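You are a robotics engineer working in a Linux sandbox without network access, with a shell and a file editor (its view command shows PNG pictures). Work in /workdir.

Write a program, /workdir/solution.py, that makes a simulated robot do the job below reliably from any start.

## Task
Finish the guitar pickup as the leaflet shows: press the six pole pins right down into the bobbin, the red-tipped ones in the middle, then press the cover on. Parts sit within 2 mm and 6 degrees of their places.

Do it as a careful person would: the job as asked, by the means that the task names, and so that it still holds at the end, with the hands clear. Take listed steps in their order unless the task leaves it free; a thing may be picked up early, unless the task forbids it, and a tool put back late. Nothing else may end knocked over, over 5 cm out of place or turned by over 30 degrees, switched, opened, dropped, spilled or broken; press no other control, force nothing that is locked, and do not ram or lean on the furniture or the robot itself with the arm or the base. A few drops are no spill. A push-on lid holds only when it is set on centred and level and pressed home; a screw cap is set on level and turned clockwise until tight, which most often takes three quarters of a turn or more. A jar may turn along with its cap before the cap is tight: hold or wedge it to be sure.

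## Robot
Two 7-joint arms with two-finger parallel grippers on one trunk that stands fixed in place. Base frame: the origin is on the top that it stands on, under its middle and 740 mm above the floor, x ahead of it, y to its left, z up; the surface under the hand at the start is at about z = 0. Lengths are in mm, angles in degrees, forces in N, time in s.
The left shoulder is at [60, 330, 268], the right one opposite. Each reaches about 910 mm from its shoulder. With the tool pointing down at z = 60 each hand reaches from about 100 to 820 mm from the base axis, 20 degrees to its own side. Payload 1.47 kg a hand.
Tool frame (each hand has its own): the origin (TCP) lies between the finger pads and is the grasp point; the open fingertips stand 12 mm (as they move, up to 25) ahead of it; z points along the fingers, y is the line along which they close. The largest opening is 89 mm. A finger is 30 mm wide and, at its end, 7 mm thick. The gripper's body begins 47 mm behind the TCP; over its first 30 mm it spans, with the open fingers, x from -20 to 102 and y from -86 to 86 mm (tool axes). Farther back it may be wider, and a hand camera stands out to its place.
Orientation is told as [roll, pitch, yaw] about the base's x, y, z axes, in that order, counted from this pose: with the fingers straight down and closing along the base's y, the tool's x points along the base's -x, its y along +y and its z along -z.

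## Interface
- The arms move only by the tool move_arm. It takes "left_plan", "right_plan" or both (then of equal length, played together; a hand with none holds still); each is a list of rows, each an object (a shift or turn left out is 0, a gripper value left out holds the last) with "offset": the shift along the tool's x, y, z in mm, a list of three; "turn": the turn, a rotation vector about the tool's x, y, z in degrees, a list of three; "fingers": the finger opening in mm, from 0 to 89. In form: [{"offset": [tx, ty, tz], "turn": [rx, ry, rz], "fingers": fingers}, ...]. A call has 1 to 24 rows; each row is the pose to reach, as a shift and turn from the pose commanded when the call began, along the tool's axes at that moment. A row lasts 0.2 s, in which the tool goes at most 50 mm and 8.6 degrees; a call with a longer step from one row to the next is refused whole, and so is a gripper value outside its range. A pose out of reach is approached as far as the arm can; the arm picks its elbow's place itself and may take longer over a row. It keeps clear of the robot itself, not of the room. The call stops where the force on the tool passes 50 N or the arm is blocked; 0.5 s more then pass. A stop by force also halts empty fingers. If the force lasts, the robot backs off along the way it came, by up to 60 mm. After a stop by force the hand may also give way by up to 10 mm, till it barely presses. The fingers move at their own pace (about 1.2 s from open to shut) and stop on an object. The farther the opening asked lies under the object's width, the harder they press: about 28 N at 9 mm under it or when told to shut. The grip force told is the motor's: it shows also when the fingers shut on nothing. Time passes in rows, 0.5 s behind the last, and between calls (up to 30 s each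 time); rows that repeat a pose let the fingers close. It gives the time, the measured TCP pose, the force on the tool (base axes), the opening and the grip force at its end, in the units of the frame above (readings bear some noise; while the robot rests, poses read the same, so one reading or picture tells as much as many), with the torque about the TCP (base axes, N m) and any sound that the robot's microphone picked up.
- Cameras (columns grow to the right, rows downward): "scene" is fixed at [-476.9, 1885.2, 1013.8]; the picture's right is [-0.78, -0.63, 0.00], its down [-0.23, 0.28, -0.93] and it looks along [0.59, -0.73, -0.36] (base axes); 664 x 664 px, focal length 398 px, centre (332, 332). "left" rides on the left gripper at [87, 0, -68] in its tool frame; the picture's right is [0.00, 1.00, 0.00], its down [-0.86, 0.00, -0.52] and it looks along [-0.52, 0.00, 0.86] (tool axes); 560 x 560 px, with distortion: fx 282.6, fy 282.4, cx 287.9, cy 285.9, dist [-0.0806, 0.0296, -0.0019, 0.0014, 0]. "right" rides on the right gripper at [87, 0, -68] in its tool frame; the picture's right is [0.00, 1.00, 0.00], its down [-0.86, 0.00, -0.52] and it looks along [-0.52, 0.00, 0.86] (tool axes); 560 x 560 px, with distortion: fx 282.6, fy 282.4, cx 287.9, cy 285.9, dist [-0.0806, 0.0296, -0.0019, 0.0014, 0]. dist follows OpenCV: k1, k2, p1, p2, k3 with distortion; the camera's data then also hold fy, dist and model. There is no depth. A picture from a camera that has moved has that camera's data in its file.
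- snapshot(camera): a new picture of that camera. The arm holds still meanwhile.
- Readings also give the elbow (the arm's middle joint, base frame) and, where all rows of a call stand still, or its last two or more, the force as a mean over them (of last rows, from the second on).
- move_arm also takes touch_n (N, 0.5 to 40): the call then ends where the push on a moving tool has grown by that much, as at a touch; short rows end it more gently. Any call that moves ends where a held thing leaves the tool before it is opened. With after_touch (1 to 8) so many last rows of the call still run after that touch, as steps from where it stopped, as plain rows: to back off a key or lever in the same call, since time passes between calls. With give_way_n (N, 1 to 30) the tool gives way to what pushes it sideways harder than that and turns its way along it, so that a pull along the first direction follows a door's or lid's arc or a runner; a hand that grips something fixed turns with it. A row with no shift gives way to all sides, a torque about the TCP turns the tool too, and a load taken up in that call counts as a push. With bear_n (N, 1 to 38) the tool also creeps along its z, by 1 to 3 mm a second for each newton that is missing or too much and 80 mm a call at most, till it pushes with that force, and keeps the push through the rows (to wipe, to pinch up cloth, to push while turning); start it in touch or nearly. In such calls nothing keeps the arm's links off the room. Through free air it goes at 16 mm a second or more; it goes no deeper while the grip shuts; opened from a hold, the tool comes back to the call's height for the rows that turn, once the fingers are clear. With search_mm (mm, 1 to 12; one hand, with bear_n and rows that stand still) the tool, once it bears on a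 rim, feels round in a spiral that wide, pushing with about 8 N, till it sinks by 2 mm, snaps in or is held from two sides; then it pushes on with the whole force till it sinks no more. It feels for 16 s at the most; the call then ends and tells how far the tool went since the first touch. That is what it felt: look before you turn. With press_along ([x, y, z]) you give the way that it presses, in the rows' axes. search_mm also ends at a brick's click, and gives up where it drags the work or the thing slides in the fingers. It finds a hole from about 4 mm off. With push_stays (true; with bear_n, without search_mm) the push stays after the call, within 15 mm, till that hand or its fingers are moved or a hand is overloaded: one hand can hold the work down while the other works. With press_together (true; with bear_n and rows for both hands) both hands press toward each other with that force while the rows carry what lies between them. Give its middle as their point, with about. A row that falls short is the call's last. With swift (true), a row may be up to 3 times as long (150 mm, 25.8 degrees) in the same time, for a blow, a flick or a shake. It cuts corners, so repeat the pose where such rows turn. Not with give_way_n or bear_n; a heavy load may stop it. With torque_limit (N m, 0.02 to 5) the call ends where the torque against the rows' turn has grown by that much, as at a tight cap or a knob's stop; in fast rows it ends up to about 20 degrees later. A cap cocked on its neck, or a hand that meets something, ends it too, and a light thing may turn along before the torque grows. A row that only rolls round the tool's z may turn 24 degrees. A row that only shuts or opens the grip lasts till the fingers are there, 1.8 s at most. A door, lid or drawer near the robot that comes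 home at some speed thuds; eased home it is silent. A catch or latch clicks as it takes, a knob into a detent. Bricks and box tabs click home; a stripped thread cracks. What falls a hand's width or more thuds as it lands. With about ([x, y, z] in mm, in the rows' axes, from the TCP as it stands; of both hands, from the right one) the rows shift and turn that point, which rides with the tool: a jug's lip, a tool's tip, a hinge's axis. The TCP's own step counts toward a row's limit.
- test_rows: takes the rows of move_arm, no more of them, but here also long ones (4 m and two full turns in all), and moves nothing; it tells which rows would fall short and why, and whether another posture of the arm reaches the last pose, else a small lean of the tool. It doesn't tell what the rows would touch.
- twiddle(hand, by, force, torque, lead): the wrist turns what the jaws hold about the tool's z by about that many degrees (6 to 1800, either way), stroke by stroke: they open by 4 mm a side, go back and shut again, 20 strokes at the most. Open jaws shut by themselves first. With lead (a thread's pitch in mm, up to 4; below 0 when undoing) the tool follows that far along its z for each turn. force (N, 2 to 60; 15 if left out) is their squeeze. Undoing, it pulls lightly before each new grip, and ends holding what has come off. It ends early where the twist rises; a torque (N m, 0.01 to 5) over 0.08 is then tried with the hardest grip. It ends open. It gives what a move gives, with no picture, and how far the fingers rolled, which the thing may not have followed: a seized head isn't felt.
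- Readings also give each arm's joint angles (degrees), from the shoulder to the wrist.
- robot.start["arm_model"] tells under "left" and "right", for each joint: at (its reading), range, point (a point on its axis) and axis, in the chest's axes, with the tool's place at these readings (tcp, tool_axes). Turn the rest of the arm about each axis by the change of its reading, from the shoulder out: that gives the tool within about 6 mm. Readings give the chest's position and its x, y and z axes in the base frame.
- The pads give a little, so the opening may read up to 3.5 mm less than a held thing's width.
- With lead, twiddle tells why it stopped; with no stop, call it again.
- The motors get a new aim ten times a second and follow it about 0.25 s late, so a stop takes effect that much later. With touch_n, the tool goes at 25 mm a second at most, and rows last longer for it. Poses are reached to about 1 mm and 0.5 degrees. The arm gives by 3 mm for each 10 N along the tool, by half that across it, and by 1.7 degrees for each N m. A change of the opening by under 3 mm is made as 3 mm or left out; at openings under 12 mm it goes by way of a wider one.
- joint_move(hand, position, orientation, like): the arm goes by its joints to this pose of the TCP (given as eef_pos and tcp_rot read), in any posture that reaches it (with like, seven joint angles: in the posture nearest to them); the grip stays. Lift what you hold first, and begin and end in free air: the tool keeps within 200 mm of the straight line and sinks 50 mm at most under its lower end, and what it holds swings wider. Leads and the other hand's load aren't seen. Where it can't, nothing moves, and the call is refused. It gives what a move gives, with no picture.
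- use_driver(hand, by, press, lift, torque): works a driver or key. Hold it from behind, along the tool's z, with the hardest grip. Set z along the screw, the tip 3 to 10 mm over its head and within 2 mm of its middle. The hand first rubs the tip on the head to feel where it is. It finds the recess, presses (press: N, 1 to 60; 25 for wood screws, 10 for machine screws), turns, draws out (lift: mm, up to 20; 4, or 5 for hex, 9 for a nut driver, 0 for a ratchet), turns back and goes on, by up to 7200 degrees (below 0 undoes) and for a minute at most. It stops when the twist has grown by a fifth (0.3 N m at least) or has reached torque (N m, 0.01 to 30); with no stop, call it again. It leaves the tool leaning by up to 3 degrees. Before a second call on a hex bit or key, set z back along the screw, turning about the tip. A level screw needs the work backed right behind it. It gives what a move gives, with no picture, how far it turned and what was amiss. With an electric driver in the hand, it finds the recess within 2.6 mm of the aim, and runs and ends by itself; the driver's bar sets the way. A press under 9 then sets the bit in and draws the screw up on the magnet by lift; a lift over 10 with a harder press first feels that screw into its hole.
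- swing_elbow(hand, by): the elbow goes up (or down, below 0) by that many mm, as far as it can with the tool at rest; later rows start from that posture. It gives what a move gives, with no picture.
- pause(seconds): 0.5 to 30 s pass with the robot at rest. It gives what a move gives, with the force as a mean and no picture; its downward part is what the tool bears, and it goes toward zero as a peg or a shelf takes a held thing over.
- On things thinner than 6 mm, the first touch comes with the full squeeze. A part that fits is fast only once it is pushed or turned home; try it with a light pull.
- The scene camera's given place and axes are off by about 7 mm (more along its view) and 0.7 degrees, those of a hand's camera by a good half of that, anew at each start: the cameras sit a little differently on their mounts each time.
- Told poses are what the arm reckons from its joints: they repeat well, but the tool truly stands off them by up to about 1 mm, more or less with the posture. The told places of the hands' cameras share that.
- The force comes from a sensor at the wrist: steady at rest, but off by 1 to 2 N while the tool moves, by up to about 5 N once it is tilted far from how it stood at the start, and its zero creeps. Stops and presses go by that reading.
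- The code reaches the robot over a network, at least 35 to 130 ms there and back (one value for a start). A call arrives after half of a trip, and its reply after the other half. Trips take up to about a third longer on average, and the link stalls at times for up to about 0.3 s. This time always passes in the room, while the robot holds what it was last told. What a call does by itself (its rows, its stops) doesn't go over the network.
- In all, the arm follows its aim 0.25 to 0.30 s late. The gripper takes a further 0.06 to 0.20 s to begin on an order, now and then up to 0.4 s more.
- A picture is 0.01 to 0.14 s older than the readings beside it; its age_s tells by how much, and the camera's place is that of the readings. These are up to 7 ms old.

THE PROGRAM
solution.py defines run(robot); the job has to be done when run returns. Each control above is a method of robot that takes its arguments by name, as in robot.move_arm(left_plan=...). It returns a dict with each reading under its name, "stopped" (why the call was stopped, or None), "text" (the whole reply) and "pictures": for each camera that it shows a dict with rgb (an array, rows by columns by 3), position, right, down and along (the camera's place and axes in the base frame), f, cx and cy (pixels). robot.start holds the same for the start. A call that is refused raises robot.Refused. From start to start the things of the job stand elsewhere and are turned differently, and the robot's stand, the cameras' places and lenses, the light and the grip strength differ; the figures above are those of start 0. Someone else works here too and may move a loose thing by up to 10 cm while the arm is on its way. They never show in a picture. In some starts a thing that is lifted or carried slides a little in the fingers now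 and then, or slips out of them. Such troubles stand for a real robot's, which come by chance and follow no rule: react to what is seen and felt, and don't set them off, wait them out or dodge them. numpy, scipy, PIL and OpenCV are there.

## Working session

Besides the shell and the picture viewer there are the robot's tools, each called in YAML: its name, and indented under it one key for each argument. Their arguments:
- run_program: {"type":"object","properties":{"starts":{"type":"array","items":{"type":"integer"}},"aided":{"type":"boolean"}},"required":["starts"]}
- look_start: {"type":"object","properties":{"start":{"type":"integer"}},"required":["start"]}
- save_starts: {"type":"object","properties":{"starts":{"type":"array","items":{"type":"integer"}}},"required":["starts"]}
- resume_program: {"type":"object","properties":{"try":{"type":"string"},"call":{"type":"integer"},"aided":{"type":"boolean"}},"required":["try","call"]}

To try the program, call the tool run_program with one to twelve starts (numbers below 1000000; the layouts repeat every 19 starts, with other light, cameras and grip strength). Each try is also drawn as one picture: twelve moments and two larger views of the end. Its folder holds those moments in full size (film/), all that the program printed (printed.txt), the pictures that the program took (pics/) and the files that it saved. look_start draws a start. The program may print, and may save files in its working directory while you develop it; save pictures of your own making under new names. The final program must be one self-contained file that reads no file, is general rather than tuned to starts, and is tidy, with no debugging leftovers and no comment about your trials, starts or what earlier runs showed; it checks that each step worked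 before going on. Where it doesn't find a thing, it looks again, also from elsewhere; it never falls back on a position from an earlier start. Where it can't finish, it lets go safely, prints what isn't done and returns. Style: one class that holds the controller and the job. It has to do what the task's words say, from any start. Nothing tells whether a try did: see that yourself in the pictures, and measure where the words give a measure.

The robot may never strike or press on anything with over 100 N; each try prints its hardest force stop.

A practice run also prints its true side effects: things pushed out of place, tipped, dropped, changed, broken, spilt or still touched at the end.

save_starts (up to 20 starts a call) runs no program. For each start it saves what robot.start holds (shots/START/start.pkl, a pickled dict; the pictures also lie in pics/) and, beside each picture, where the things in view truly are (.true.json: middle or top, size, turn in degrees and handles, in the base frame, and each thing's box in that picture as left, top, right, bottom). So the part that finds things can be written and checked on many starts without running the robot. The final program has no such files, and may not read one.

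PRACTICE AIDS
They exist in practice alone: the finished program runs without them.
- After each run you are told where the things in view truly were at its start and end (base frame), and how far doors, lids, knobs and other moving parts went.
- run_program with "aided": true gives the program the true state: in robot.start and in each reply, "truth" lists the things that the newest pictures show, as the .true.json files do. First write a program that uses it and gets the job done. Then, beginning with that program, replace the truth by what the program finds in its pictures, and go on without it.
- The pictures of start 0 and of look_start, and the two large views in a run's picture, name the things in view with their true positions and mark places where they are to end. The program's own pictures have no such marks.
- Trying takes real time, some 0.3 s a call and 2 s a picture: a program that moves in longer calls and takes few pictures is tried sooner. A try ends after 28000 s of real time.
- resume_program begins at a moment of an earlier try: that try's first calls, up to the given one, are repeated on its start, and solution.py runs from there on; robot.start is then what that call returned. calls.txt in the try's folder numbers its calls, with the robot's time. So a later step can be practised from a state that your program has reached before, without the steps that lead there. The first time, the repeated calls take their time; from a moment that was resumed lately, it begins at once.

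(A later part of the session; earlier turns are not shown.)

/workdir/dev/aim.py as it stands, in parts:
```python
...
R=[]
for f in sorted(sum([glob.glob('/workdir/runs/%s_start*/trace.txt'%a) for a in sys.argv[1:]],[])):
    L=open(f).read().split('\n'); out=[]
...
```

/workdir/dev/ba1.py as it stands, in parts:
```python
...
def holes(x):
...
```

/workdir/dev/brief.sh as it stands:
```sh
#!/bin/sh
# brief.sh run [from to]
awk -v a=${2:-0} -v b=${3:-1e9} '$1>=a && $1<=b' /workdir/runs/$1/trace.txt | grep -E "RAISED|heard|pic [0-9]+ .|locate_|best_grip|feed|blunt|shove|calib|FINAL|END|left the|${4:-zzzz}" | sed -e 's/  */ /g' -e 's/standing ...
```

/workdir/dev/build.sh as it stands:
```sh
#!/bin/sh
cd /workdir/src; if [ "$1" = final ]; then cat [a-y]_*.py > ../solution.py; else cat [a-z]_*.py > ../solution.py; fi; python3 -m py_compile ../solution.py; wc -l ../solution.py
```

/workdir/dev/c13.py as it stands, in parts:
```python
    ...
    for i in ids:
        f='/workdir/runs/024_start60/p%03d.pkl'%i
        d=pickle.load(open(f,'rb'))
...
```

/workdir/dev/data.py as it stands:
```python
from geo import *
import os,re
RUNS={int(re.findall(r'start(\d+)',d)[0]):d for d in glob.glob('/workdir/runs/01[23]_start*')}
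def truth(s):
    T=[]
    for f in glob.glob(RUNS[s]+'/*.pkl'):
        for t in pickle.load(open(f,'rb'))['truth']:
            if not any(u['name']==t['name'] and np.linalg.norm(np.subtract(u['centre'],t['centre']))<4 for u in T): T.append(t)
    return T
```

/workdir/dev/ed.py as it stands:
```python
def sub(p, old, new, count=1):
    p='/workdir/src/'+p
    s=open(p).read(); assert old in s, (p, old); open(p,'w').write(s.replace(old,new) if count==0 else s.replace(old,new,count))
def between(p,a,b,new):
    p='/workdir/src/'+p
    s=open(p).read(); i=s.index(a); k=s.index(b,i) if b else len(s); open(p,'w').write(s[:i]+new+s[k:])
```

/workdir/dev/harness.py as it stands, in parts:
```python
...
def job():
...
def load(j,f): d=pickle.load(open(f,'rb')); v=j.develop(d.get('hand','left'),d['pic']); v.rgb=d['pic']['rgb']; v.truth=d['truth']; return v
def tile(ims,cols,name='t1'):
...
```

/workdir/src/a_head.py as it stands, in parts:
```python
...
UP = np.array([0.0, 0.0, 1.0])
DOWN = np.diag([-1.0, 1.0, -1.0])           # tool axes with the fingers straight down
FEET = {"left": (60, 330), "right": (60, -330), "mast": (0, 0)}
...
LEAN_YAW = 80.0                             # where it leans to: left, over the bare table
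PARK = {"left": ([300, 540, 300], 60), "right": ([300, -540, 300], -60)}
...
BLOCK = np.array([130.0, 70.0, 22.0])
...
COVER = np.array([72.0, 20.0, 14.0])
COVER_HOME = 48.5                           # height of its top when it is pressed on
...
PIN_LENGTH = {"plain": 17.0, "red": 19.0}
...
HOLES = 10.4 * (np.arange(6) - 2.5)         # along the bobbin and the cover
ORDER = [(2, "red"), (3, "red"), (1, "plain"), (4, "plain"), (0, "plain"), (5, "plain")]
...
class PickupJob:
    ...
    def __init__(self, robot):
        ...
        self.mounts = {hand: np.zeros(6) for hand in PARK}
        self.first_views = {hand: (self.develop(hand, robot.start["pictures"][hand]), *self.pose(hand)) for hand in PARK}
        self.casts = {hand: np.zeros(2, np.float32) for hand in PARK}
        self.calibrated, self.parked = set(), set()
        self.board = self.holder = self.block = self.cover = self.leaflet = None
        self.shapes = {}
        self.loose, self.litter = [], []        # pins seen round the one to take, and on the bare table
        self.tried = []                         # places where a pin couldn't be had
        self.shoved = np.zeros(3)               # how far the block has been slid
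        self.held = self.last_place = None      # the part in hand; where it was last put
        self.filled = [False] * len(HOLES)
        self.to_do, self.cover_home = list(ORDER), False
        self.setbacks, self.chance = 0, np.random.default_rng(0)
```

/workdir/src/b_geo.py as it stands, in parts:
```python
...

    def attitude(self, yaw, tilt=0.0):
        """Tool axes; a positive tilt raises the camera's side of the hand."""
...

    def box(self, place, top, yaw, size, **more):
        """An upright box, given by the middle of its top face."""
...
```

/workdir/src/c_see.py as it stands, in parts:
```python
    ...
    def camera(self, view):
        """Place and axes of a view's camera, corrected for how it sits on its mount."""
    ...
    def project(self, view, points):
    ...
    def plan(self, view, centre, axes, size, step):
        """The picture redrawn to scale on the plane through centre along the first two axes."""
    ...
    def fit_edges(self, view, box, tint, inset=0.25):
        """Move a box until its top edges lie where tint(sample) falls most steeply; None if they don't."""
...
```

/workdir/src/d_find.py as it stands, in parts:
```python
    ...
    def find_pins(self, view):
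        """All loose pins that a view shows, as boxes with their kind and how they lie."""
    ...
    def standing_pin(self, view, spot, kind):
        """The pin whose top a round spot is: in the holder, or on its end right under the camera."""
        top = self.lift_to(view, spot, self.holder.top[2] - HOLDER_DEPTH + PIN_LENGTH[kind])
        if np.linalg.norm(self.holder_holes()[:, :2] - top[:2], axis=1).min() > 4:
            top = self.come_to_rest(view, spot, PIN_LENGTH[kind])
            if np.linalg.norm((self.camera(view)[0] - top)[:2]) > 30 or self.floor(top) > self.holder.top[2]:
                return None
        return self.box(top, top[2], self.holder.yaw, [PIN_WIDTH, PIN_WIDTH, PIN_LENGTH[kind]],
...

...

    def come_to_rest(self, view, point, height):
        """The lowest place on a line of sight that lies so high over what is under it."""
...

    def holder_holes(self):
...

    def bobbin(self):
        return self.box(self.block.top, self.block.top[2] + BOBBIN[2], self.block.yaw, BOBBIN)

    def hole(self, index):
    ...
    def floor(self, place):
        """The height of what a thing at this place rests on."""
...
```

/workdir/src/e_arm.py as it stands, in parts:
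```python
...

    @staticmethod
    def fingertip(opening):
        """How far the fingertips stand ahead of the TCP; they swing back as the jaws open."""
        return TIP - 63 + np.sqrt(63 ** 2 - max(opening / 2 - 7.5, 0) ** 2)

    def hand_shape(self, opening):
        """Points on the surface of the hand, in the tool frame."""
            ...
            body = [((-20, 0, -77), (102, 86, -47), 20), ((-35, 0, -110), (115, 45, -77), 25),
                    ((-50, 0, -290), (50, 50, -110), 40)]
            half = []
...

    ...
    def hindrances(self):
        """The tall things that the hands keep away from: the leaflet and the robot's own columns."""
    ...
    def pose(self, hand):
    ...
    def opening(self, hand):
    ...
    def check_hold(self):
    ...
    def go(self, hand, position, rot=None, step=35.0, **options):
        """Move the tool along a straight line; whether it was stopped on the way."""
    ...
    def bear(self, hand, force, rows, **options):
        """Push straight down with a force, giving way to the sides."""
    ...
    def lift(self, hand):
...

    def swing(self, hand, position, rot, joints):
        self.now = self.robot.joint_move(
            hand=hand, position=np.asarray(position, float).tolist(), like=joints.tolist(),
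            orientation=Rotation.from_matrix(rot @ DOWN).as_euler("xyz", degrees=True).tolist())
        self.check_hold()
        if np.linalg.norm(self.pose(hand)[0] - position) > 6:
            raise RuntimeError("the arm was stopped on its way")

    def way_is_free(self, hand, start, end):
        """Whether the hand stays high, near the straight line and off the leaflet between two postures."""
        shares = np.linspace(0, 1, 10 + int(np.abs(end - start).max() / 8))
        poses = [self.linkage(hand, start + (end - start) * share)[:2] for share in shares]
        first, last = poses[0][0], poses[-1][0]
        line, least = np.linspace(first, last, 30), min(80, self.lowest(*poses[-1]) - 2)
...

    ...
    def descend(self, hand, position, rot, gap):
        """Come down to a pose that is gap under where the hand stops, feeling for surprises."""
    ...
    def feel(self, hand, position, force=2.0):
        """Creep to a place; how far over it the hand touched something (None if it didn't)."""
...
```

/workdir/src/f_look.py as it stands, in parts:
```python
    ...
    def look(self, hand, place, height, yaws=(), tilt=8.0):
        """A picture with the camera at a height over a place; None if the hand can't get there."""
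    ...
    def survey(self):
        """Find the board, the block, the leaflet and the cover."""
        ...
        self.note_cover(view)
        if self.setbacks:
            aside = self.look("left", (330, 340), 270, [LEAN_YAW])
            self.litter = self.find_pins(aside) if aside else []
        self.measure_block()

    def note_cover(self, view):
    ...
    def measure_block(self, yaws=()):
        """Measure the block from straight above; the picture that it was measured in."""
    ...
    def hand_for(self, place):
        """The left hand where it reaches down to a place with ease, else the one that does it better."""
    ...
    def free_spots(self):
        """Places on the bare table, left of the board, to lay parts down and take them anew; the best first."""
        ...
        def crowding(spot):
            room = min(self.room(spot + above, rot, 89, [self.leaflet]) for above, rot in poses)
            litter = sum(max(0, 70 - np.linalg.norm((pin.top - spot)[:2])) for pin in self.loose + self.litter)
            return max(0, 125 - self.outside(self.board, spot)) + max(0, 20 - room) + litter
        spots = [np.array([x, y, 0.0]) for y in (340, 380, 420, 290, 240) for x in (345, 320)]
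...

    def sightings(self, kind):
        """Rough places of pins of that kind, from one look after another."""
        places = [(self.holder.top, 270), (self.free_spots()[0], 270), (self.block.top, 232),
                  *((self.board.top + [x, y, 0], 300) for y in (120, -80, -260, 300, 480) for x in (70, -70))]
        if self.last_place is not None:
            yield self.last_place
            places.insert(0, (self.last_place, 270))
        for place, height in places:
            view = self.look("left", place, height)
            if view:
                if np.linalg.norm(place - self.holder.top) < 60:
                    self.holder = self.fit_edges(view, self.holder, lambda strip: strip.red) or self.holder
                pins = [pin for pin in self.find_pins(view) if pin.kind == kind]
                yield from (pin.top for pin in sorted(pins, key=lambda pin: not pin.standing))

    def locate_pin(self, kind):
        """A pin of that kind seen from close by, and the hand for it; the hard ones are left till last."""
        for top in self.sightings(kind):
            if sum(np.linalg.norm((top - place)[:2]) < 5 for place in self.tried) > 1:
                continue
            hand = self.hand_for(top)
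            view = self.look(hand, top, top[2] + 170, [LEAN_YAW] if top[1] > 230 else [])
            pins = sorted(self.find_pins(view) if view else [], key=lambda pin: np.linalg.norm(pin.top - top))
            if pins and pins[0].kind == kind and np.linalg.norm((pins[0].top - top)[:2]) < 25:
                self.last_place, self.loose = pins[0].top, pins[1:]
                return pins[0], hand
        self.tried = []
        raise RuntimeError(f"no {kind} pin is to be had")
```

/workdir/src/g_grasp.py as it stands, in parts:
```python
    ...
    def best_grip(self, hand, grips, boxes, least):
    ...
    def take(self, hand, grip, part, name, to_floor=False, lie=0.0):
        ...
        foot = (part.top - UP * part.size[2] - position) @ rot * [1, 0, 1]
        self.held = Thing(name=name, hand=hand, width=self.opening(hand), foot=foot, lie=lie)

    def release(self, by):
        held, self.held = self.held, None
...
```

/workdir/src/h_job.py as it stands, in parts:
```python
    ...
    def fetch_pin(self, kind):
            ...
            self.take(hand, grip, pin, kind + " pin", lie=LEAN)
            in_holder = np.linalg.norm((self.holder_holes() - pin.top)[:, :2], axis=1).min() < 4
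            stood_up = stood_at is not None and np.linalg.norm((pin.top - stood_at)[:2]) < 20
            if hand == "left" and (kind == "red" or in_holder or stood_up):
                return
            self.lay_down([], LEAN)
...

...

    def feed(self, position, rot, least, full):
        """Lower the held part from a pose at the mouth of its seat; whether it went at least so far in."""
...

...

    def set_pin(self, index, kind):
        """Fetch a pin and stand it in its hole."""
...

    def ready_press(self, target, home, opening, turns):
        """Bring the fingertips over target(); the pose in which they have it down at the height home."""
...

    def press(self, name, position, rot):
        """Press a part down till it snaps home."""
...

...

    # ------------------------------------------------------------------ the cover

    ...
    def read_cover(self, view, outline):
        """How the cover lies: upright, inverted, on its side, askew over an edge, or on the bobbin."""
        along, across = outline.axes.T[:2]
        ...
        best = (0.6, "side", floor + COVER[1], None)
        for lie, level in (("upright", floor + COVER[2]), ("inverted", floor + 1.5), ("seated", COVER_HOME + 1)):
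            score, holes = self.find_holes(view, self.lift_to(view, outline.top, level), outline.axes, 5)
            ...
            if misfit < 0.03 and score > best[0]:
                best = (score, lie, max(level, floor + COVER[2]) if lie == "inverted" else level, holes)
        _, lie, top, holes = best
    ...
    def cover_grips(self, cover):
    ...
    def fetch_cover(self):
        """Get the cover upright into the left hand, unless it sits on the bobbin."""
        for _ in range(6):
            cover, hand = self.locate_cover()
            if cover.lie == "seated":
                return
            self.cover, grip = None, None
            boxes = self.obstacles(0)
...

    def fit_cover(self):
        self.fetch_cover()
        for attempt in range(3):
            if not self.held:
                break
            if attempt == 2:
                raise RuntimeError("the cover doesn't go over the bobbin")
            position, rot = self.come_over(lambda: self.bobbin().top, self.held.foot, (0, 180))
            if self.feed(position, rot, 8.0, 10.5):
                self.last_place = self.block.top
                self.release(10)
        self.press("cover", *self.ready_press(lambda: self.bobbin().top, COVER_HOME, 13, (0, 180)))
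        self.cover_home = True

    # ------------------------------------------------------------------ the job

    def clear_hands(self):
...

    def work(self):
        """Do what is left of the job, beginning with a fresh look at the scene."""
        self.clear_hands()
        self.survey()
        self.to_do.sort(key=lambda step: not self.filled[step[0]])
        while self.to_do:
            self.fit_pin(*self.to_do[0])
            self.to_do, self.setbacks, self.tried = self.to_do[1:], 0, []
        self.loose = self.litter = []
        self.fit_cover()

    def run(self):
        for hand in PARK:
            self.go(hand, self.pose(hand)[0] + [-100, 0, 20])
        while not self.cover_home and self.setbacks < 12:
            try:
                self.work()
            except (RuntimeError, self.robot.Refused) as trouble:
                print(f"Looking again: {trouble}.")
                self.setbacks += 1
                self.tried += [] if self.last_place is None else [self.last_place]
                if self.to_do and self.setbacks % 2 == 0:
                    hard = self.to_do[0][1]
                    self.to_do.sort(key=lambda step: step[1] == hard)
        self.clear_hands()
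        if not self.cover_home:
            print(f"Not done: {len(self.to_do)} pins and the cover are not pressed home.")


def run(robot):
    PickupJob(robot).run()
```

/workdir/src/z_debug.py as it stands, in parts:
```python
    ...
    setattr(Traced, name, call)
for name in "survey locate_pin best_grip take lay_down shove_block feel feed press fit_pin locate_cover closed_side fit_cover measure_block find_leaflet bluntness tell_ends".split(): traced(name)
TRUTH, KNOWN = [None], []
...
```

View /workdir/pics/t1.png

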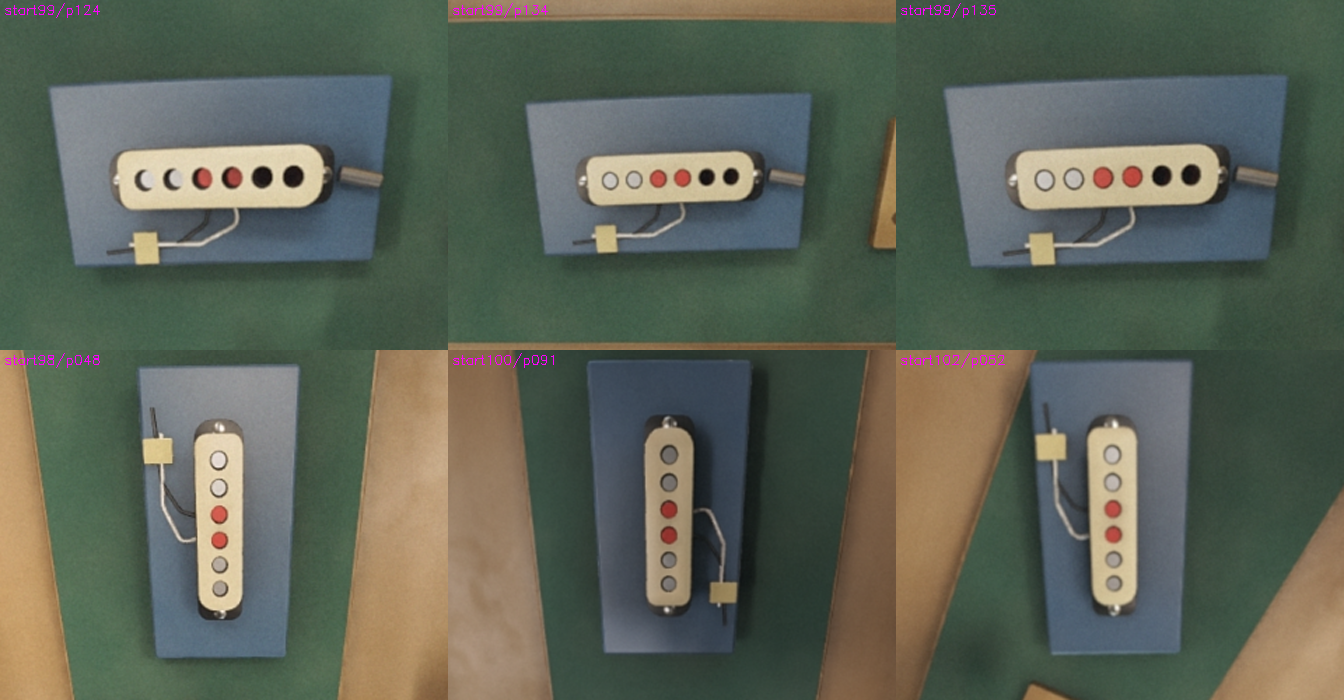

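```bash
cd /workdir/dev; cat > e30.py <<'E'
from ed import *
sub('a_head.py','''        self.loose, self.litter = [], []        # pins seen round the one to take, and on the bare table
''','''        self.loose = []                         # pins seen lying or standing about
''')
sub('a_head.py','''        self.filled = [False] * len(HOLES)
''','''        self.aim = np.zeros(3)                  # how far from where they are seen the holes are felt
        self.filled, self.covered = [False] * len(HOLES), False
''')
sub('a_head.py','''        self.first_views = {hand: (self.develop(hand, robot.start["pictures"][hand]), *self.pose(hand)) for hand in PARK}
''','''        self.first_views = {hand: (self.develop(hand, robot.start["pictures"][hand]), *self.pose(hand))
                            for hand in PARK}
''')
sub('b_geo.py','''    def attitude(''','''    @staticmethod
    def apart(one, other):
        """The level distance between places."""
        return np.linalg.norm(np.subtract(one[..., :2], other[..., :2]), axis=-1)

    def attitude(''')
sub('e_arm.py','''((-50, 0, -290), (50, 50, -110), 40)]''','''((-55, 0, -290), (50, 50, -90), 25)]''')
between('e_arm.py','    def swing(','    def way_is_free','''    def swing(self, hand, position, rot, joints):
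        orientation = Rotation.from_matrix(rot @ DOWN).as_euler("xyz", degrees=True).tolist()
        for _ in range(2):
            self.now = self.robot.joint_move(hand=hand, position=position.tolist(), orientation=orientation,
                                             like=joints.tolist())
            self.check_hold()
            if np.linalg.norm(self.pose(hand)[0] - position) < 6:
                return
            if "held thing left" not in (self.now["stopped"] or ""):
                break
        raise RuntimeError("the arm was stopped on its way")

''')
sub('d_find.py','''            if np.linalg.norm((self.camera(view)[0] - top)[:2]) > 30 or self.floor(top) > self.holder.top[2]:
''','''            reach = 30 if self.floor(top) else 100
            if self.apart(self.camera(view)[0], top) > reach or self.floor(top) > self.holder.top[2]:
''')
sub('d_find.py','''in the holder, or on its end right under the camera."""''','''in the holder, or on its end under the camera."""''')
sub('d_find.py','''        if np.linalg.norm(self.holder_holes()[:, :2] - top[:2], axis=1).min() > 4:
''','''        if not self.in_holder(top):
''')
sub('d_find.py','''    def bobbin(self):''','''    def in_holder(self, place):
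        return self.apart(self.holder_holes(), place).min() < 4

    def bobbin(self):''')
sub('d_find.py','''    def come_to_rest(''','''    def cover_is_on(self, view):
        """Whether the cream cover hides the black bobbin all along both sides of its holes."""
        sheet = self.plan(view, self.bobbin().top + UP * 4, self.block.axes, (56, 60), 1.0)
        cream = sheet.light > np.median(sheet.light[np.r_[:8, -8:0]]) + 0.15
        return min(cream[rows].any(0).mean() for rows in (slice(23, 27), slice(34, 38))) > 0.9

    def come_to_rest(''')
sub('f_look.py','''        if self.setbacks:
            aside = self.look("left", (330, 340), 270, [LEAN_YAW])
            self.litter = self.find_pins(aside) if aside else []
        self.measure_block()
''','''        self.loose = []
        if self.setbacks and self.to_do:
            self.note_pins(self.look("left", (340, 380), 270, [LEAN_YAW]))
        self.measure_block()

    def note_pins(self, view):
        """The pins in a view; they replace those remembered at their places and right under the camera."""
        if not view:
            return []
        pins = self.find_pins(view)
        self.loose = pins + [old for old in self.loose if self.apart(old.top, self.camera(view)[0]) > 50
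                             and all(self.apart(old.top, pin.top) > 12 for pin in pins)]
        return pins
''')
sub('f_look.py','''                    self.filled = [''','''                    self.covered = self.cover_is_on(view)
                    self.filled = [''')
sub('f_look.py','''            litter = sum(max(0, 70 - np.linalg.norm((pin.top - spot)[:2])) for pin in self.loose + self.litter)
''','''            arm = np.linspace(spot, spot - 250 * poses[1][1][:, 2], 12)
            litter = sum(max(0, 70 - self.apart(pin.top, spot)) + max(0, 70 - self.apart(pin.top, arm).min())
                         for pin in self.loose)
''')
between('f_look.py','    def sightings(',None,'''    def sightings(self, kind):
        """Rough places of pins of that kind, from one look after another."""
        places = [(self.holder.top, 270), (self.free_spots()[0], 270), (self.block.top, 232),
                  *((pin.top, 270) for pin in self.loose if pin.kind == kind),
                  *((self.board.top + [x, y, 0], 300) for y in (120, -80, -260, 300, 480) for x in (70, -70))]
        if self.last_place is not None:
            yield self.last_place
            places.insert(0, (self.last_place, 270))
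        for place, height in places:
            view = self.look("left", place, height)
            if view and self.apart(place, self.holder.top) < 60:
                self.holder = self.fit_edges(view, self.holder, lambda strip: strip.red) or self.holder
            pins = [pin for pin in self.note_pins(view) if pin.kind == kind]
            yield from (pin.top for pin in sorted(pins, key=lambda pin: not pin.standing))

    def locate_pin(self, kind):
        """A pin of that kind seen from close by, and the hand for it; the hard ones are left till last."""
        for top in self.sightings(kind):
            if sum(self.apart(top, place) < 5 for place in self.tried) > 1:
                continue
            hand = self.hand_for(top)
            pins = self.note_pins(self.look(hand, top, top[2] + 170, [LEAN_YAW] if top[1] > 230 else []))
            pin = min(pins, key=lambda one: np.linalg.norm(one.top - top), default=None)
            if pin and pin.kind == kind and self.apart(pin.top, top) < 25:
                self.last_place, self.loose = pin.top, [other for other in self.loose if other is not pin]
                self.tried.append(pin.top)
                return pin, hand
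        self.tried = []
        raise RuntimeError(f"no {kind} pin is to be had")

''')
sub('g_grasp.py','''        self.held = Thing(name=name, hand=hand, width=self.opening(hand), foot=foot, lie=lie)
''','''        self.held = Thing(name=name, hand=hand, width=self.opening(hand), foot=foot, lie=lie)
        self.tried = [place for place in self.tried if self.apart(place, part.top) > 12]
''')
sub('h_job.py','''            in_holder = np.linalg.norm((self.holder_holes() - pin.top)[:, :2], axis=1).min() < 4
            stood_up = stood_at is not None and np.linalg.norm((pin.top - stood_at)[:2]) < 20
            if hand == "left" and (kind == "red" or in_holder or stood_up):
''','''            stood_up = stood_at is not None and self.apart(pin.top, stood_at) < 20
            if hand == "left" and (kind == "red" or self.in_holder(pin.top) or stood_up):
''')
between('h_job.py','    def feed(','    def set_pin(','''    def probes(self, rot):
        """Level shifts in a honeycomb round the aim, the likeliest first; a part may slide along the fingers."""
        cells = [1.4 * np.array([i + j % 2 / 2, j * 0.87, 0]) for i, j in product(range(-3, 4), range(-2, 3))]
        cells.sort(key=lambda cell: np.hypot(cell[0] / 1.4, cell[1]))
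        return [self.aim + rot @ cell for cell in cells[:21]]

    def feed(self, position, rot, least, full):
        """Lower the held part from a pose at the mouth of its seat, probing round it; whether it went in."""
        def depth():
            return position[2] - self.pose("left")[0][2]

        self.descend("left", position + self.aim, rot, 8)
        for count, shift in enumerate(self.probes(rot)):
            if count:
                self.go("left", self.pose("left")[0] + UP * (depth() + 3), step=4)
                self.go("left", position + shift + UP * 3, rot)
            if self.feel("left", position + shift - UP * (full + 7), 3.0) is None:
                return False
            if depth() < full:
                self.bear("left", 7, 12)
                if 3 < depth() < full:
                    self.bear("left", 10, 12)
                self.bear("left", 1, 4)
            if self.apart(self.pose("left")[0], position + shift) > 3:
                return False
            if depth() >= least:
                self.aim += 0.4 * (self.pose("left")[0] - position - self.aim) * [1, 1, 0]
                return True
        return False

''')
between('h_job.py','    def set_pin(','    def ready_press(','''    def set_down(self, target, least, full):
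        """Feed the held part to its seat at target() and let go of it there."""
        if not self.feed(*self.come_over(target, self.held.foot, (0, 180)), least, full):
            raise RuntimeError(f"the {self.held.name} doesn't find its seat")
        self.last_place = None
        self.release(9)
        self.go("left", self.pose("left")[0] + UP * 20, step=8)

''')
between('h_job.py','    def press(','    # ------------------------------------------------------------------ the cover','''    def touch(self, name, position, rot):
        """Lower the fingertips on a part; how far it stands over its home."""
        self.descend("left", position, rot, 18)
        early = self.feel("left", position - UP * 3)
        if early is None:
            raise RuntimeError(f"the fingers don't feel the {name}")
        return early - 3

    def press(self, position, proud):
        """Press on the touched part till it snaps; whether it is home."""
        snapped = False
        for force in (22, 30, 38):
            self.bear("left", force, 16)
            snapped |= "snap" in self.now["text"]
            left_over = self.pose("left")[0][2] - position[2]
            if snapped and left_over < 1.2:
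                break
        self.bear("left", 1, 6)
        self.lift("left")
        return proud < 1.2 or (snapped and left_over < 2.5)

    def fit_pin(self, index, kind):
        if not self.filled[index]:
            self.fetch_pin(kind)
            self.set_down(lambda: self.hole(index), 4.5, 7.0)
        beside = np.sign(HOLES[index]) * 2.5     # keeps the fingers off the pin's neighbour
        position, rot = self.ready_press(lambda: self.hole(index) + beside * self.block.axes[:, 0],
                                         self.block.top[2] + PIN_LENGTH[kind], 0, (90, -90))
        if not self.filled[index]:
            raise RuntimeError(f"the {kind} pin isn't in its hole")
        if not self.press(position, self.touch(kind + " pin", position, rot)):
            raise RuntimeError(f"the {kind} pin doesn't snap home")

''')
sub('h_job.py','''on its side, askew over an edge, or on the bobbin."""''','''on its side, or askew over an edge."""''')
sub('h_job.py''',''', ("inverted", floor + 1.5), ("seated", COVER_HOME + 1)):''',''', ("inverted", floor + 1.5)):''')
sub('h_job.py','''best = (score, lie, max(level, floor + COVER[2]) if lie == "inverted" else level, holes)''','''best = (score, lie, floor + COVER[2], holes)''')
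sub('h_job.py','''into the left hand, unless it sits on the bobbin."""''','''into the left hand."""''')
sub('h_job.py','''            if cover.lie == "seated":
                return
''','')
between('h_job.py','    def fit_cover(','    # ------------------------------------------------------------------ the job','''    def fit_cover(self):
        """Set the cover on and press it home; one that sits wrong is taken off again."""
        if not self.covered:
            self.fetch_cover()
            self.set_down(lambda: self.bobbin().top, 8.0, 10.5)
        position, rot = self.ready_press(lambda: self.bobbin().top, COVER_HOME, 13, (0, 180))
        if not self.covered:
            raise RuntimeError("the cover isn't on the bobbin")
        proud = self.touch("cover", position, rot)
        self.cover_home = proud < 6 and self.press(position, proud)
        if not self.cover_home:
            cover = self.box(self.block.top, COVER_HOME + proud, self.block.yaw, COVER, lie="upright")
            self.take("left", self.best_grip("left", self.cover_grips(cover), self.hindrances(), 2.0), cover, "cover")
            raise RuntimeError("the cover doesn't snap home")

''')
between('h_job.py','    def work(','def run(robot)','''    def work(self):
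        """Do what is left of the job, beginning with a fresh look at the scene."""
        self.clear_hands()
        if not self.board:
            for hand in PARK:
                self.go(hand, np.array([340, self.pose(hand)[0][1], 310]))
        self.survey()
        self.to_do.sort(key=lambda step: not self.filled[step[0]])
        while self.to_do:
            self.fit_pin(*self.to_do[0])
            self.to_do, self.setbacks, self.tried = self.to_do[1:], 0, []
            if not self.to_do:
                self.check_pins()
        self.loose = []
        self.fit_cover()

    def check_pins(self):
        self.measure_block()
        self.to_do = [step for step in ORDER if not self.filled[step[0]]]

    def run(self):
        while not self.cover_home and self.setbacks < 12:
            try:
                self.work()
            except (RuntimeError, self.robot.Refused) as trouble:
                print(f"Looking again: {trouble}.")
                self.setbacks += 1
                if self.to_do and self.setbacks % 2 == 0:
                    hard = self.to_do[0][1]
                    self.to_do.sort(key=lambda step: step[1] == hard)
        for _ in range(2):
            with suppress(RuntimeError, self.robot.Refused):
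                self.clear_hands()
        if not self.cover_home:
            print(f"Not done: {len(self.to_do)} pins and the cover are not pressed home.")


''')
sub('z_debug.py','feel feed press','feel feed touch press')
E
python3 e30.py; ./build.sh; grep -n "left_eef_pos\|right_eef_pos" ../runs/027_start1*/printed.txt | head; python3 - <<'E'
import pickle,glob,numpy as np
for f in sorted(glob.glob('/workdir/shots/*/start.pkl')):
    s=pickle.load(open(f,'rb')); print(f.split('/')[-2],s['left_eef_pos'],s['left_tcp_rot'],s['right_eef_pos'],s['right_tcp_rot'])
E
```

```text
1313 ../solution.py
0 [455.9, 250.2, 297.6] [0.0, 0.0, 0.1] [437.4, -153.1, 287.7] [0.0, 0.1, -0.1]
1 [377.5, 105.1, 325.7] [0.0, 0.0, 0.1] [409.6, -275.6, 340.8] [-0.1, 0.2, 0.0]
10 [411.8, 211.6, 316.0] [0.0, 0.0, 0.0] [457.9, -68.6, 254.5] [0.0, 0.0, 0.0]
11 [355.2, 164.1, 344.6] [0.0, 0.0, 0.0] [442.5, -133.4, 272.9] [0.0, 0.0, 0.1]
12 [458.5, 63.9, 264.7] [0.1, 0.0, 0.1] [402.3, -229.0, 331.6] [0.0, 0.0, 0.0]
13 [462.9, -8.6, 289.3] [-0.1, 0.0, 0.1] [443.0, -433.2, 362.2] [0.0, 0.0, 0.1]
14 [422.7, 188.7, 277.1] [0.0, 0.0, 0.1] [368.8, -132.1, 352.8] [0.0, -0.1, 0.0]
15 [352.4, 300.4, 337.2] [0.0, -0.1, 0.0] [450.6, -106.6, 282.6] [0.0, 0.0, 0.1]
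16 [358.1, 158.3, 343.1] [0.0, -0.1, 0.0] [436.5, -155.7, 293.8] [0.2, -0.1, 0.0]
17 [398.8, 300.8, 272.1] [0.2, 0.1, -0.1] [443.8, -131.2, 261.4] [0.0, 0.0, 0.0]
18 [462.6, 5.0, 359.0] [0.0, 0.0, 0.0] [434.9, -470.4, 283.4] [0.0, 0.0, 0.0]
2 [399.8, 233.6, 282.6] [0.0, -0.1, 0.1] [382.3, -87.2, 348.7] [0.0, 0.0, 0.0]
3 [348.8, 177.7, 339.2] [0.0, 0.0, 0.0] [405.8, -222.2, 314.8] [0.0, -0.1, 0.0]
4 [394.3, 242.4, 290.3] [-0.1, -0.1, 0.1] [388.6, -46.6, 306.6] [0.0, 0.0, 0.0]
5 [412.2, 311.2, 362.3] [0.0, 0.0, -0.1] [448.0, -117.5, 287.9] [0.0, 0.0, -0.1]
6 [370.9, 125.8, 316.1] [0.0, 0.0, 0.1] [416.2, -276.4, 326.0] [-0.1, 0.0, 0.1]
7 [443.8, 130.8, 257.2] [0.0, 0.0, 0.1] [449.9, -291.6, 266.0] [0.0, 0.0, 0.0]
8 [462.6, -11.5, 283.9] [0.1, 0.1, -0.1] [420.9, -404.7, 284.4] [0.0, 0.0, 0.0]
9 [343.1, 188.8, 352.2] [0.0, 0.0, 0.1] [421.9, -190.6, 268.3] [0.0, -0.1, 0.2]
```

```bash
cd /workdir/dev; python3 - <<'E'
from ed import *
sub('h_job.py','np.array([340, self.pose(hand)[0][1], 310])','np.array([300, self.pose(hand)[0][1], 320])')
sub('h_job.py','position + shift) > 3:','position + shift) > 1 + least / 2:')
E
cat > c20.py <<'E'
from harness import *
out=[]
for f in sorted(sum([glob.glob('/workdir/runs/%s_start*/trace.txt'%a) for a in sys.argv[1:]],[])):
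    L=open(f).read().split('\n'); n=None; row=[]
    for l in L:
        m=re.match(r'\s*[\d.]+ pic (\d+)',l)
        if m: n=int(m[1])
        m=re.match(r'\s*[\d.]+ measure_block .*<top=\[(.*?)\] yaw=(.*?)>',l)
        if m:
            p=f.replace('trace.txt','p%03d.pkl'%n); d=pickle.load(open(p,'rb')); j=job(); j.__dict__.update(d['world']); v=load(j,p)
            t=np.array(m[1].split(),float); j.block=j.box(t,32,float(m[2]),BLOCK)
            sheet=j.plan(v,j.bobbin().top+UP*4,j.block.axes,(56,60),1.0)
            ref=np.median(sheet.light[np.r_[:8,-8:0]])
            val=min(np.percentile(sheet.light[rows].max(0),10) for rows in (slice(23,27),slice(34,38)))-ref
            on=any(t['name'].startswith('cream') and t['centre'][2]>38 and t['centre'][2]<70 for t in d['truth'])
            out.append((on,val,p))
on=sorted(o[1:] for o in out if o[0]); off=sorted(o[1:] for o in out if not o[0])
print(len(on),on[:5],on[-1]); print(len(off),off[-5:],off[0])
E
python3 c20.py 023 024 026 027
```

```text
25 [(np.float32(0.39846373), '/workdir/runs/027_start110/p051.pkl'), (np.float32(0.4421029), '/workdir/runs/026_start87/p056.pkl'), (np.float32(0.47206974), '/workdir/runs/026_start80/p070.pkl'), (np.float32(0.47468472), '/workdir/runs/027_start100/p091.pkl'), (np.float32(0.47538328), '/workdir/runs/027_start112/p060.pkl')] (np.float32(0.5882263), '/workdir/runs/027_start99/p089.pkl')
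288 [(np.float32(-0.4790113), '/workdir/runs/024_start60/p031.pkl'), (np.float32(-0.47587013), '/workdir/runs/024_start60/p022.pkl'), (np.float32(-0.46767068), '/workdir/runs/024_start60/p014.pkl'), (np.float32(-0.46177053), '/workdir/runs/024_start60/p037.pkl'), (np.float32(-0.45947838), '/workdir/runs/024_start60/p028.pkl')] (np.float32(-0.8810904), '/workdir/runs/027_start112/p042.pkl')
```

```bash
cd /workdir/dev; python3 - <<'E'
from ed import *
sub('d_find.py','np.median(sheet.light[np.r_[:8, -8:0]]) + 0.15','np.median(sheet.light[np.r_[:8, -8:0]])')
E
./build.sh; python3 -m pyflakes ../solution.py 2>&1 | head
```

```text
1313 ../solution.py
python3.13: No module named pyflakes
```

run_program:
  starts: [99,105,114,115,116,120]
  aided: true

```text
start 99: the program ran to its end; ended at 1185 s after 557 calls; force stops 0; side effects: none; picture: runs/028_start99/film.png
truly, at the start (base frame, mm): clamped pickup bobbin middle [245.0, -10.0, 29.0], turned -90.0 degrees; plain pole pin middle [221.0, 73.0, 13.0], turned -119.0 degrees; red-tipped pole pin middle [209.0, 161.0, 13.0], turned 74.0 degrees; red-tipped pole pin middle [261.0, 96.0, 23.0], turned -90.0 degrees; plain pole pin middle [303.0, 191.0, 3.0], turned -158.0 degrees; plain pole pin middle [300.0, 102.0, 13.0], turned -124.0 degrees; cream pickup cover middle [210.0, -121.0, 17.0], turned 7.0 degrees; pickup leaflet middle [517.0, -84.0, 133.0], turned -76.0 degrees; pickup board middle [255.0, -10.0, 9.0], turned -90.0 degrees
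truly, at the end (base frame, mm): clamped pickup bobbin middle [245.0, -30.0, 29.0], turned -90.0 degrees; plain pole pin middle [245.0, -14.0, 41.0], turned -57.0 degrees; plain pole pin middle [245.0, -56.0, 41.0], turned -112.0 degrees; red-tipped pole pin middle [245.0, -35.0, 42.0], turned 105.0 degrees; red-tipped pole pin middle [245.0, -25.0, 42.0], turned 89.0 degrees; plain pole pin middle [245.0, -4.0, 41.0], turned 72.0 degrees; plain pole pin middle [245.0, -46.0, 41.0], turned 71.0 degrees; cream pickup cover middle [245.0, -30.0, 41.0], turned -90.0 degrees; pickup board middle [255.0, -10.0, 9.0], turned -90.0 degrees; pickup leaflet middle [517.0, -84.0, 133.0], turned -76.0 degrees
Looking again: there is no room to take the red pin.
Looking again: there is no room to take the red pin.

start 105: the program ran to its end; ended at 864 s after 503 calls; force stops 0; side effects: none; picture: runs/028_start105/film.png
truly, at the start (base frame, mm): clamped pickup bobbin middle [207.0, -19.0, 29.0], turned -167.0 degrees; plain pole pin middle [174.0, 105.0, 22.0], turned -89.0 degrees; plain pole pin middle [174.0, 57.0, 22.0], turned -89.0 degrees; red-tipped pole pin middle [174.0, 81.0, 23.0], turned -89.0 degrees; red-tipped pole pin middle [206.0, 57.0, 23.0], turned -89.0 degrees; plain pole pin middle [243.0, 98.0, 13.0], turned 73.0 degrees; plain pole pin middle [206.0, 81.0, 22.0], turned -89.0 degrees; cream pickup cover middle [173.0, -226.0, 17.0], turned -56.0 degrees; pickup leaflet middle [481.0, -57.0, 133.0], turned -81.0 degrees; pickup board middle [202.0, -49.0, 9.0], turned -89.0 degrees
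truly, at the end (base frame, mm): clamped pickup bobbin middle [207.0, -19.0, 29.0], turned -167.0 degrees; plain pole pin middle [192.0, -23.0, 41.0], turned 86.0 degrees; plain pole pin middle [182.0, -25.0, 41.0], turned 13.0 degrees; red-tipped pole pin middle [212.0, -18.0, 42.0], turned -77.0 degrees; red-tipped pole pin middle [202.0, -20.0, 42.0], turned -168.0 degrees; plain pole pin middle [233.0, -13.0, 41.0], turned -178.0 degrees; plain pole pin middle [222.0, -15.0, 41.0], turned -167.0 degrees; cream pickup cover middle [173.0, -226.0, 17.0], turned -56.0 degrees; pickup board middle [202.0, -49.0, 9.0], turned -89.0 degrees; pickup leaflet middle [482.0, -57.0, 133.0], turned -82.0 degrees
Looking again: there is no room to take the cover.
Looking again: there is no room to take the cover.
Looking again: there is no room to take the cover.
Looking again: there is no room to take the cover.
Looking again: there is no room to take the cover.
Looking again: there is no room to take the cover.
Looking again: there is no room to take the cover.
Looking again: there is no room to take the cover.
Looking again: there is no room to take the cover.
Looking again: there is no room to take the cover.
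Looking again: there is no room to take the cover.
Looking again: there is no room to take the cover.
Not done: 0 pins and the cover are not pressed home.

start 114: the program ran to its end; ended at 820 s after 427 calls; force stops 0; side effects: none; picture: runs/028_start114/film.png
truly, at the start (base frame, mm): clamped pickup bobbin middle [297.0, -76.0, 29.0], turned -138.0 degrees; red-tipped pole pin middle [253.0, 112.0, 23.0], turned -85.0 degrees; plain pole pin middle [317.0, 160.0, 13.0], turned 6.0 degrees; plain pole pin middle [251.0, 136.0, 22.0], turned -85.0 degrees; cream pickup cover middle [306.0, -202.0, 10.0], turned -1.0 degrees; pickup leaflet middle [510.0, -57.0, 133.0], turned -94.0 degrees; pickup board middle [257.0, 6.0, 9.0], turned -85.0 degrees
truly, at the end (base frame, mm): clamped pickup bobbin middle [297.0, -76.0, 29.0], turned -138.0 degrees; plain pole pin middle [285.0, -86.0, 41.0], turned 160.0 degrees; plain pole pin middle [278.0, -93.0, 41.0], turned -139.0 degrees; red-tipped pole pin middle [301.0, -72.0, 42.0], turned -138.0 degrees; red-tipped pole pin middle [293.0, -79.0, 42.0], turned -139.0 degrees; plain pole pin middle [316.0, -59.0, 41.0], turned -143.0 degrees; plain pole pin middle [309.0, -66.0, 41.0], turned -138.0 degrees; cream pickup cover middle [297.0, -76.0, 41.0], turned -138.0 degrees; pickup leaflet middle [510.0, -57.0, 133.0], turned -94.0 degrees; pickup board middle [257.0, 6.0, 9.0], turned -85.0 degrees

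start 115: the program ran to its end; ended at 587 s after 331 calls; force stops 0; side effects: none; picture: runs/028_start115/film.png
truly, at the start (base frame, mm): clamped pickup bobbin middle [248.0, -106.0, 29.0], turned -88.0 degrees; plain pole pin middle [229.0, -1.0, 22.0], turned -88.0 degrees; red-tipped pole pin middle [228.0, 23.0, 23.0], turned -88.0 degrees; red-tipped pole pin middle [261.0, 0.0, 23.0], turned -88.0 degrees; plain pole pin middle [329.0, 82.0, 13.0], turned -127.0 degrees; plain pole pin middle [260.0, 24.0, 22.0], turned -88.0 degrees; cream pickup cover middle [310.0, -219.0, 17.0], turned -142.0 degrees; pickup leaflet middle [547.0, -94.0, 133.0], turned -92.0 degrees; pickup board middle [258.0, -106.0, 9.0], turned -88.0 degrees
truly, at the end (base frame, mm): clamped pickup bobbin middle [248.0, -107.0, 29.0], turned -88.0 degrees; plain pole pin middle [248.0, -91.0, 41.0], turned -89.0 degrees; plain pole pin middle [247.0, -81.0, 41.0], turned -88.0 degrees; red-tipped pole pin middle [248.0, -112.0, 42.0], turned -88.0 degrees; red-tipped pole pin middle [248.0, -102.0, 42.0], turned -88.0 degrees; plain pole pin middle [249.0, -133.0, 41.0], turned -78.0 degrees; plain pole pin middle [249.0, -122.0, 41.0], turned -90.0 degrees; cream pickup cover middle [248.0, -107.0, 41.0], turned -88.0 degrees; pickup board middle [258.0, -106.0, 9.0], turned -88.0 degrees; pickup leaflet middle [547.0, -94.0, 133.0], turned -92.0 degrees

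start 116: the program ran to its end; ended at 865 s after 459 calls; force stops 0; side effects: none; picture: runs/028_start116/film.png
truly, at the start (base frame, mm): clamped pickup bobbin middle [244.0, -30.0, 29.0], turned -170.0 degrees; plain pole pin middle [230.0, 151.0, 22.0], turned -90.0 degrees; plain pole pin middle [243.0, 75.0, 13.0], turned -86.0 degrees; red-tipped pole pin middle [200.0, 165.0, 13.0], turned -85.0 degrees; red-tipped pole pin middle [262.0, 103.0, 23.0], turned -90.0 degrees; plain pole pin middle [317.0, 145.0, 13.0], turned -99.0 degrees; plain pole pin middle [262.0, 127.0, 22.0], turned -90.0 degrees; cream pickup cover middle [252.0, -179.0, 17.0], turned 108.0 degrees; pickup leaflet middle [516.0, -118.0, 133.0], turned -85.0 degrees; pickup board middle [256.0, -3.0, 9.0], turned -90.0 degrees
truly, at the end (base frame, mm): clamped pickup bobbin middle [244.0, -30.0, 29.0], turned -170.0 degrees; plain pole pin middle [229.0, -33.0, 41.0], turned -9.0 degrees; plain pole pin middle [270.0, -26.0, 41.0], turned -175.0 degrees; red-tipped pole pin middle [249.0, -29.0, 42.0], turned -164.0 degrees; red-tipped pole pin middle [239.0, -31.0, 42.0], turned -171.0 degrees; plain pole pin middle [219.0, -35.0, 41.0], turned 166.0 degrees; plain pole pin middle [260.0, -28.0, 41.0], turned -171.0 degrees; cream pickup cover middle [244.0, -30.0, 41.0], turned 10.0 degrees; pickup board middle [256.0, -3.0, 9.0], turned -90.0 degrees; pickup leaflet middle [516.0, -118.0, 133.0], turned -85.0 degrees

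start 120: the program ran to its end; ended at 596 s after 358 calls; force stops 0; side effects: none; picture: runs/028_start120/film.png
truly, at the start (base frame, mm): clamped pickup bobbin middle [245.0, -110.0, 29.0], turned -90.0 degrees; red-tipped pole pin middle [261.0, -4.0, 23.0], turned -90.0 degrees; plain pole pin middle [318.0, 79.0, 13.0], turned -123.0 degrees; plain pole pin middle [261.0, 20.0, 22.0], turned -90.0 degrees; cream pickup cover middle [273.0, -222.0, 17.0], turned -43.0 degrees; pickup leaflet middle [526.0, -12.0, 133.0], turned -81.0 degrees; pickup board middle [255.0, -110.0, 9.0], turned -90.0 degrees
truly, at the end (base frame, mm): clamped pickup bobbin middle [245.0, -110.0, 29.0], turned -90.0 degrees; plain pole pin middle [245.0, -95.0, 41.0], turned -90.0 degrees; plain pole pin middle [245.0, -84.0, 41.0], turned -90.0 degrees; red-tipped pole pin middle [245.0, -115.0, 42.0], turned -90.0 degrees; red-tipped pole pin middle [245.0, -105.0, 42.0], turned -89.0 degrees; plain pole pin middle [245.0, -136.0, 41.0], turned -101.0 degrees; plain pole pin middle [245.0, -126.0, 41.0], turned -90.0 degrees; cream pickup cover middle [245.0, -110.0, 41.0], turned -90.0 degrees; pickup board middle [255.0, -110.0, 9.0], turned -90.0 degrees; pickup leaflet middle [526.0, -12.0, 133.0], turned -81.0 degrees
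Looking again: the fingers didn't get the cover.
```

```bash
cd /workdir; W=200 dev/brief.sh 028_start105 | grep -E "cover|leaf|picku" | head -12; echo; W=200 dev/brief.sh 028_start120 | tail -14; echo;  W=200 dev/brief.sh 028_start99 | head -30; for r in runs/028*; do echo $r; awk '/feel \(left.*3.00\)/{n++} / feed \(/{printf "%d%s ", n, ($NF=="True"?"":"F"); n=0}' $r/trace.txt; echo; grep " touch (" $r/trace.txt | awk '{printf "%s ", $NF}'; echo; done
```

```text
 739.9 locate_cover () -> (<top=[ 171.6 -225.2 24. ] yaw=124.37 lie=upright>, left)
 739.9 take RAISED there is no room to take the cover
 739.9 fit_cover RAISED there is no room to take the cover
 750.8 locate_cover () -> (<top=[ 171.5 -225.3 24. ] yaw=124.36 lie=upright>, left)
 750.8 take RAISED there is no room to take the cover
 750.8 fit_cover RAISED there is no room to take the cover
 761.4 locate_cover () -> (<top=[ 171.6 -225.3 24. ] yaw=124.34 lie=upright>, left)
 761.4 take RAISED there is no room to take the cover
 761.4 fit_cover RAISED there is no room to take the cover
 771.5 locate_cover () -> (<top=[ 171.6 -225.2 24. ] yaw=124.32 lie=upright>, left)
 771.5 take RAISED there is no room to take the cover
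 771.5 fit_cover RAISED there is no room to take the cover

 514.3 pic 41 plain[245, -136, 41] y-101 t0;
 515.9 locate_cover () -> (<top=[ 273.5 -222. 24. ] yaw=136.76 lie=upright>, left)
 515.9 best_grip (left, , 0.50) -> <position=[ 273.5 -222. 38.4] opening=36.00 cost=0.00 width=20.00 room=4.17 rating=-3.00 aside=[ 0.7 -0.7 0. ]>
 532.7 take RAISED the fingers didn't get the cover
 532.7 fit_cover RAISED the fingers didn't get the cover
 538.3 pic 43 cream[210, -247, 17] y-40 t0;
 543.5 locate_cover () -> (<top=[ 209.8 -246.7 24. ] yaw=140.01 lie=upright>, left)
 543.5 best_grip (left, , 0.50) -> <position=[ 209.8 -246.7 38.4] opening=36.00 cost=0.00 width=20.00 room=4.17 rating=-2.84 aside=[ 0.8 -0.6 0. ]>
 561.3 pic 47 cream[249, -35, 132] y-90 t8;
 572.3 feed ([ 245.8 -110.7 75.7], R, 8.00, 10.50) -> True
 578.7 pic 48 cream[245, -110, 43] y-90 t0;
 590.1 mv16 bear=22 give=1 l [245.7, -110.6, 73.4] [0.1, 0.2, 89.9] F [-0.1, 0.2, 21.6] op 13.6 ['heard: snap']
 593.4 END {'left': array([ 1.2, -2.5, 0.4, -0.1, -0.1, -0.1]), 'right': array([0., 0., 0., 0., 0., 0.])} cpu 30.311436098999998
 596.2 FINAL [('clamp', [245.0, -110.0, 29.0], 0), ('plain', [245.0, -95.0, 41.0], 0), ('plain', [245.0, -84.0, 41.0], 0), ('red-t', [245.0, -115.0, 42.0], 0), ('red-t', [245.0, -105.0, 42.0], 0), ('p

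 7.5 pic 1 clamp[245, -10, 29] y-90 t0; plain[186, 169, 13] y-95 t90; plain[221, 73, 13] y-119 t90; red-t[209, 161, 13] y74 t90; red-t[261, 96, 23] y-90 t0; plain[303, 191, 3] y-158 t90; plain[300, 10
 36.7 locate_pin (red) -> (<top=[261.1 95.4 32. ] yaw=90.01 kind=red standing=True>, left)
 36.7 best_grip (left, , 0.00) -> <position=[261.1 95.4 50.3] opening=14 cost=0.00 width=6.00 room=26.12 rating=-3.00 aside=[-0. 1. -0.]>
 59.0 pic 12 red-t[245, -83, 125] y90 t8;
 70.2 feed ([245.3 -5.6 84.3], R, 4.50, 7.00) -> True
 81.9 pic 13 red-t[245, -5, 48] y90 t1;
 92.5 mv16 bear=22 give=1 l [245.3, -2.8, 74.8] [-0.5, -0.1, 0.1] F [-0.5, 0.9, 22.3] op 0.0 ['heard: snap']
 97.4 pic 14 red-t[245, -5, 42] y89 t0;
 124.6 locate_pin (red) -> (<top=[210.3 161.5 16. ] yaw=162.44 kind=red  pointed=True>, right)
 124.6 best_grip (right, , 1.00) -> None
 124.6 best_grip (right, , 1.00) -> None
 124.6 best_grip (right, , 1.00) -> None
 124.6 best_grip (right, , 1.00) -> None
 124.6 best_grip (right, , 1.00) -> None
 124.6 best_grip (right, , 1.00) -> None
 124.6 best_grip (right, , 1.00) -> None
 124.6 shove_block (right, <top=[210.3 161.5 16. ] yaw=162.44 kind=red  pointed=True>, inf) -> False
 124.6 take RAISED there is no room to take the red pin
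 124.6 fit_pin RAISED there is no room to take the red pin
 181.2 locate_pin (red) -> (<top=[211.6 161.5 16. ] yaw=163.56 kind=red  pointed=True>, right)
 181.2 best_grip (right, , 1.00) -> None
 181.2 best_grip (right, , 1.00) -> None
 181.2 best_grip (right, , 1.00) -> None
 181.2 best_grip (right, , 1.00) -> None
 181.2 best_grip (right, , 1.00) -> None
 181.2 best_grip (right, , 1.00) -> None
 181.2 best_grip (right, , 1.00) -> None
 181.2 shove_block (right, <top=[211.6 161.5 16. ] yaw=163.56 kind=red  pointed=True>, inf) -> False
 181.2 take RAISED there is no room to take the red pin
 181.2 fit_pin RAISED there is no room to take the red pin
runs/028_start105
1 1 1 1 1 1 
4.80 6.40 6.60 6.60 5.40 5.20 
runs/028_start114
1 1 1 1 1 1 1 
5.50 6.30 7.10 7.20 6.00 6.00 1.90 
runs/028_start115
1 1 1 1 1 1 1 
5.40 5.70 6.70 6.80 5.60 6.20 1.80 
runs/028_start116
1 1 1 1 1 1 1 
5.90 5.70 6.60 6.80 5.40 5.50 1.70 
runs/028_start120
1 1 1 1 1 1 1 
5.40 6.50 7.20 7.90 6.40 6.10 2.10 
runs/028_start99
1 1 1 1 1 1 1 
6.90 6.90 6.40 6.30 6.00 6.60 2.10 
```

```bash
cd /workdir; grep -B3 "locate_cover" runs/028_start105/trace.txt | grep pic | head -2; python3 - <<'E'
import sys; sys.path.insert(0,'/workdir/dev')
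from harness import *
L=open('/workdir/runs/028_start105/trace.txt').read().split('\n')
i=[k for k,l in enumerate(L) if 'locate_cover' in l][0]
n=int(re.search(r'pic (\d+)',L[i-1])[1])
ims=[]
for k in (1,n):
    p='/workdir/runs/028_start105/p%03d.pkl'%k; d=pickle.load(open(p,'rb')); j=job(); j.__dict__.update(d['world']); v=load(j,p)
    im=np.ascontiguousarray(v.rgb)
    for foot in FEET.values():
        for z in (0,100):
            pts=np.array([[foot[0]+a*75,foot[1]+b*75,z] for a,b in ((1,1),(1,-1),(-1,-1),(-1,1))],float)
            pts=np.concatenate([np.linspace(pts[a],pts[(a+1)%4],20) for a in range(4)])
            for q in j.project(v,pts): cv2.circle(im,tuple(int(x) for x in q),1,(255,0,255) if z else (0,255,255),-1)
    ims.append(im)
ims.append(cv2.imread('/workdir/start0/pics/000_scene.png')[50:610,50:610,::-1])
tile(ims,3)
E
```

```text
 739.9 pic 55
 750.8 pic 59
```

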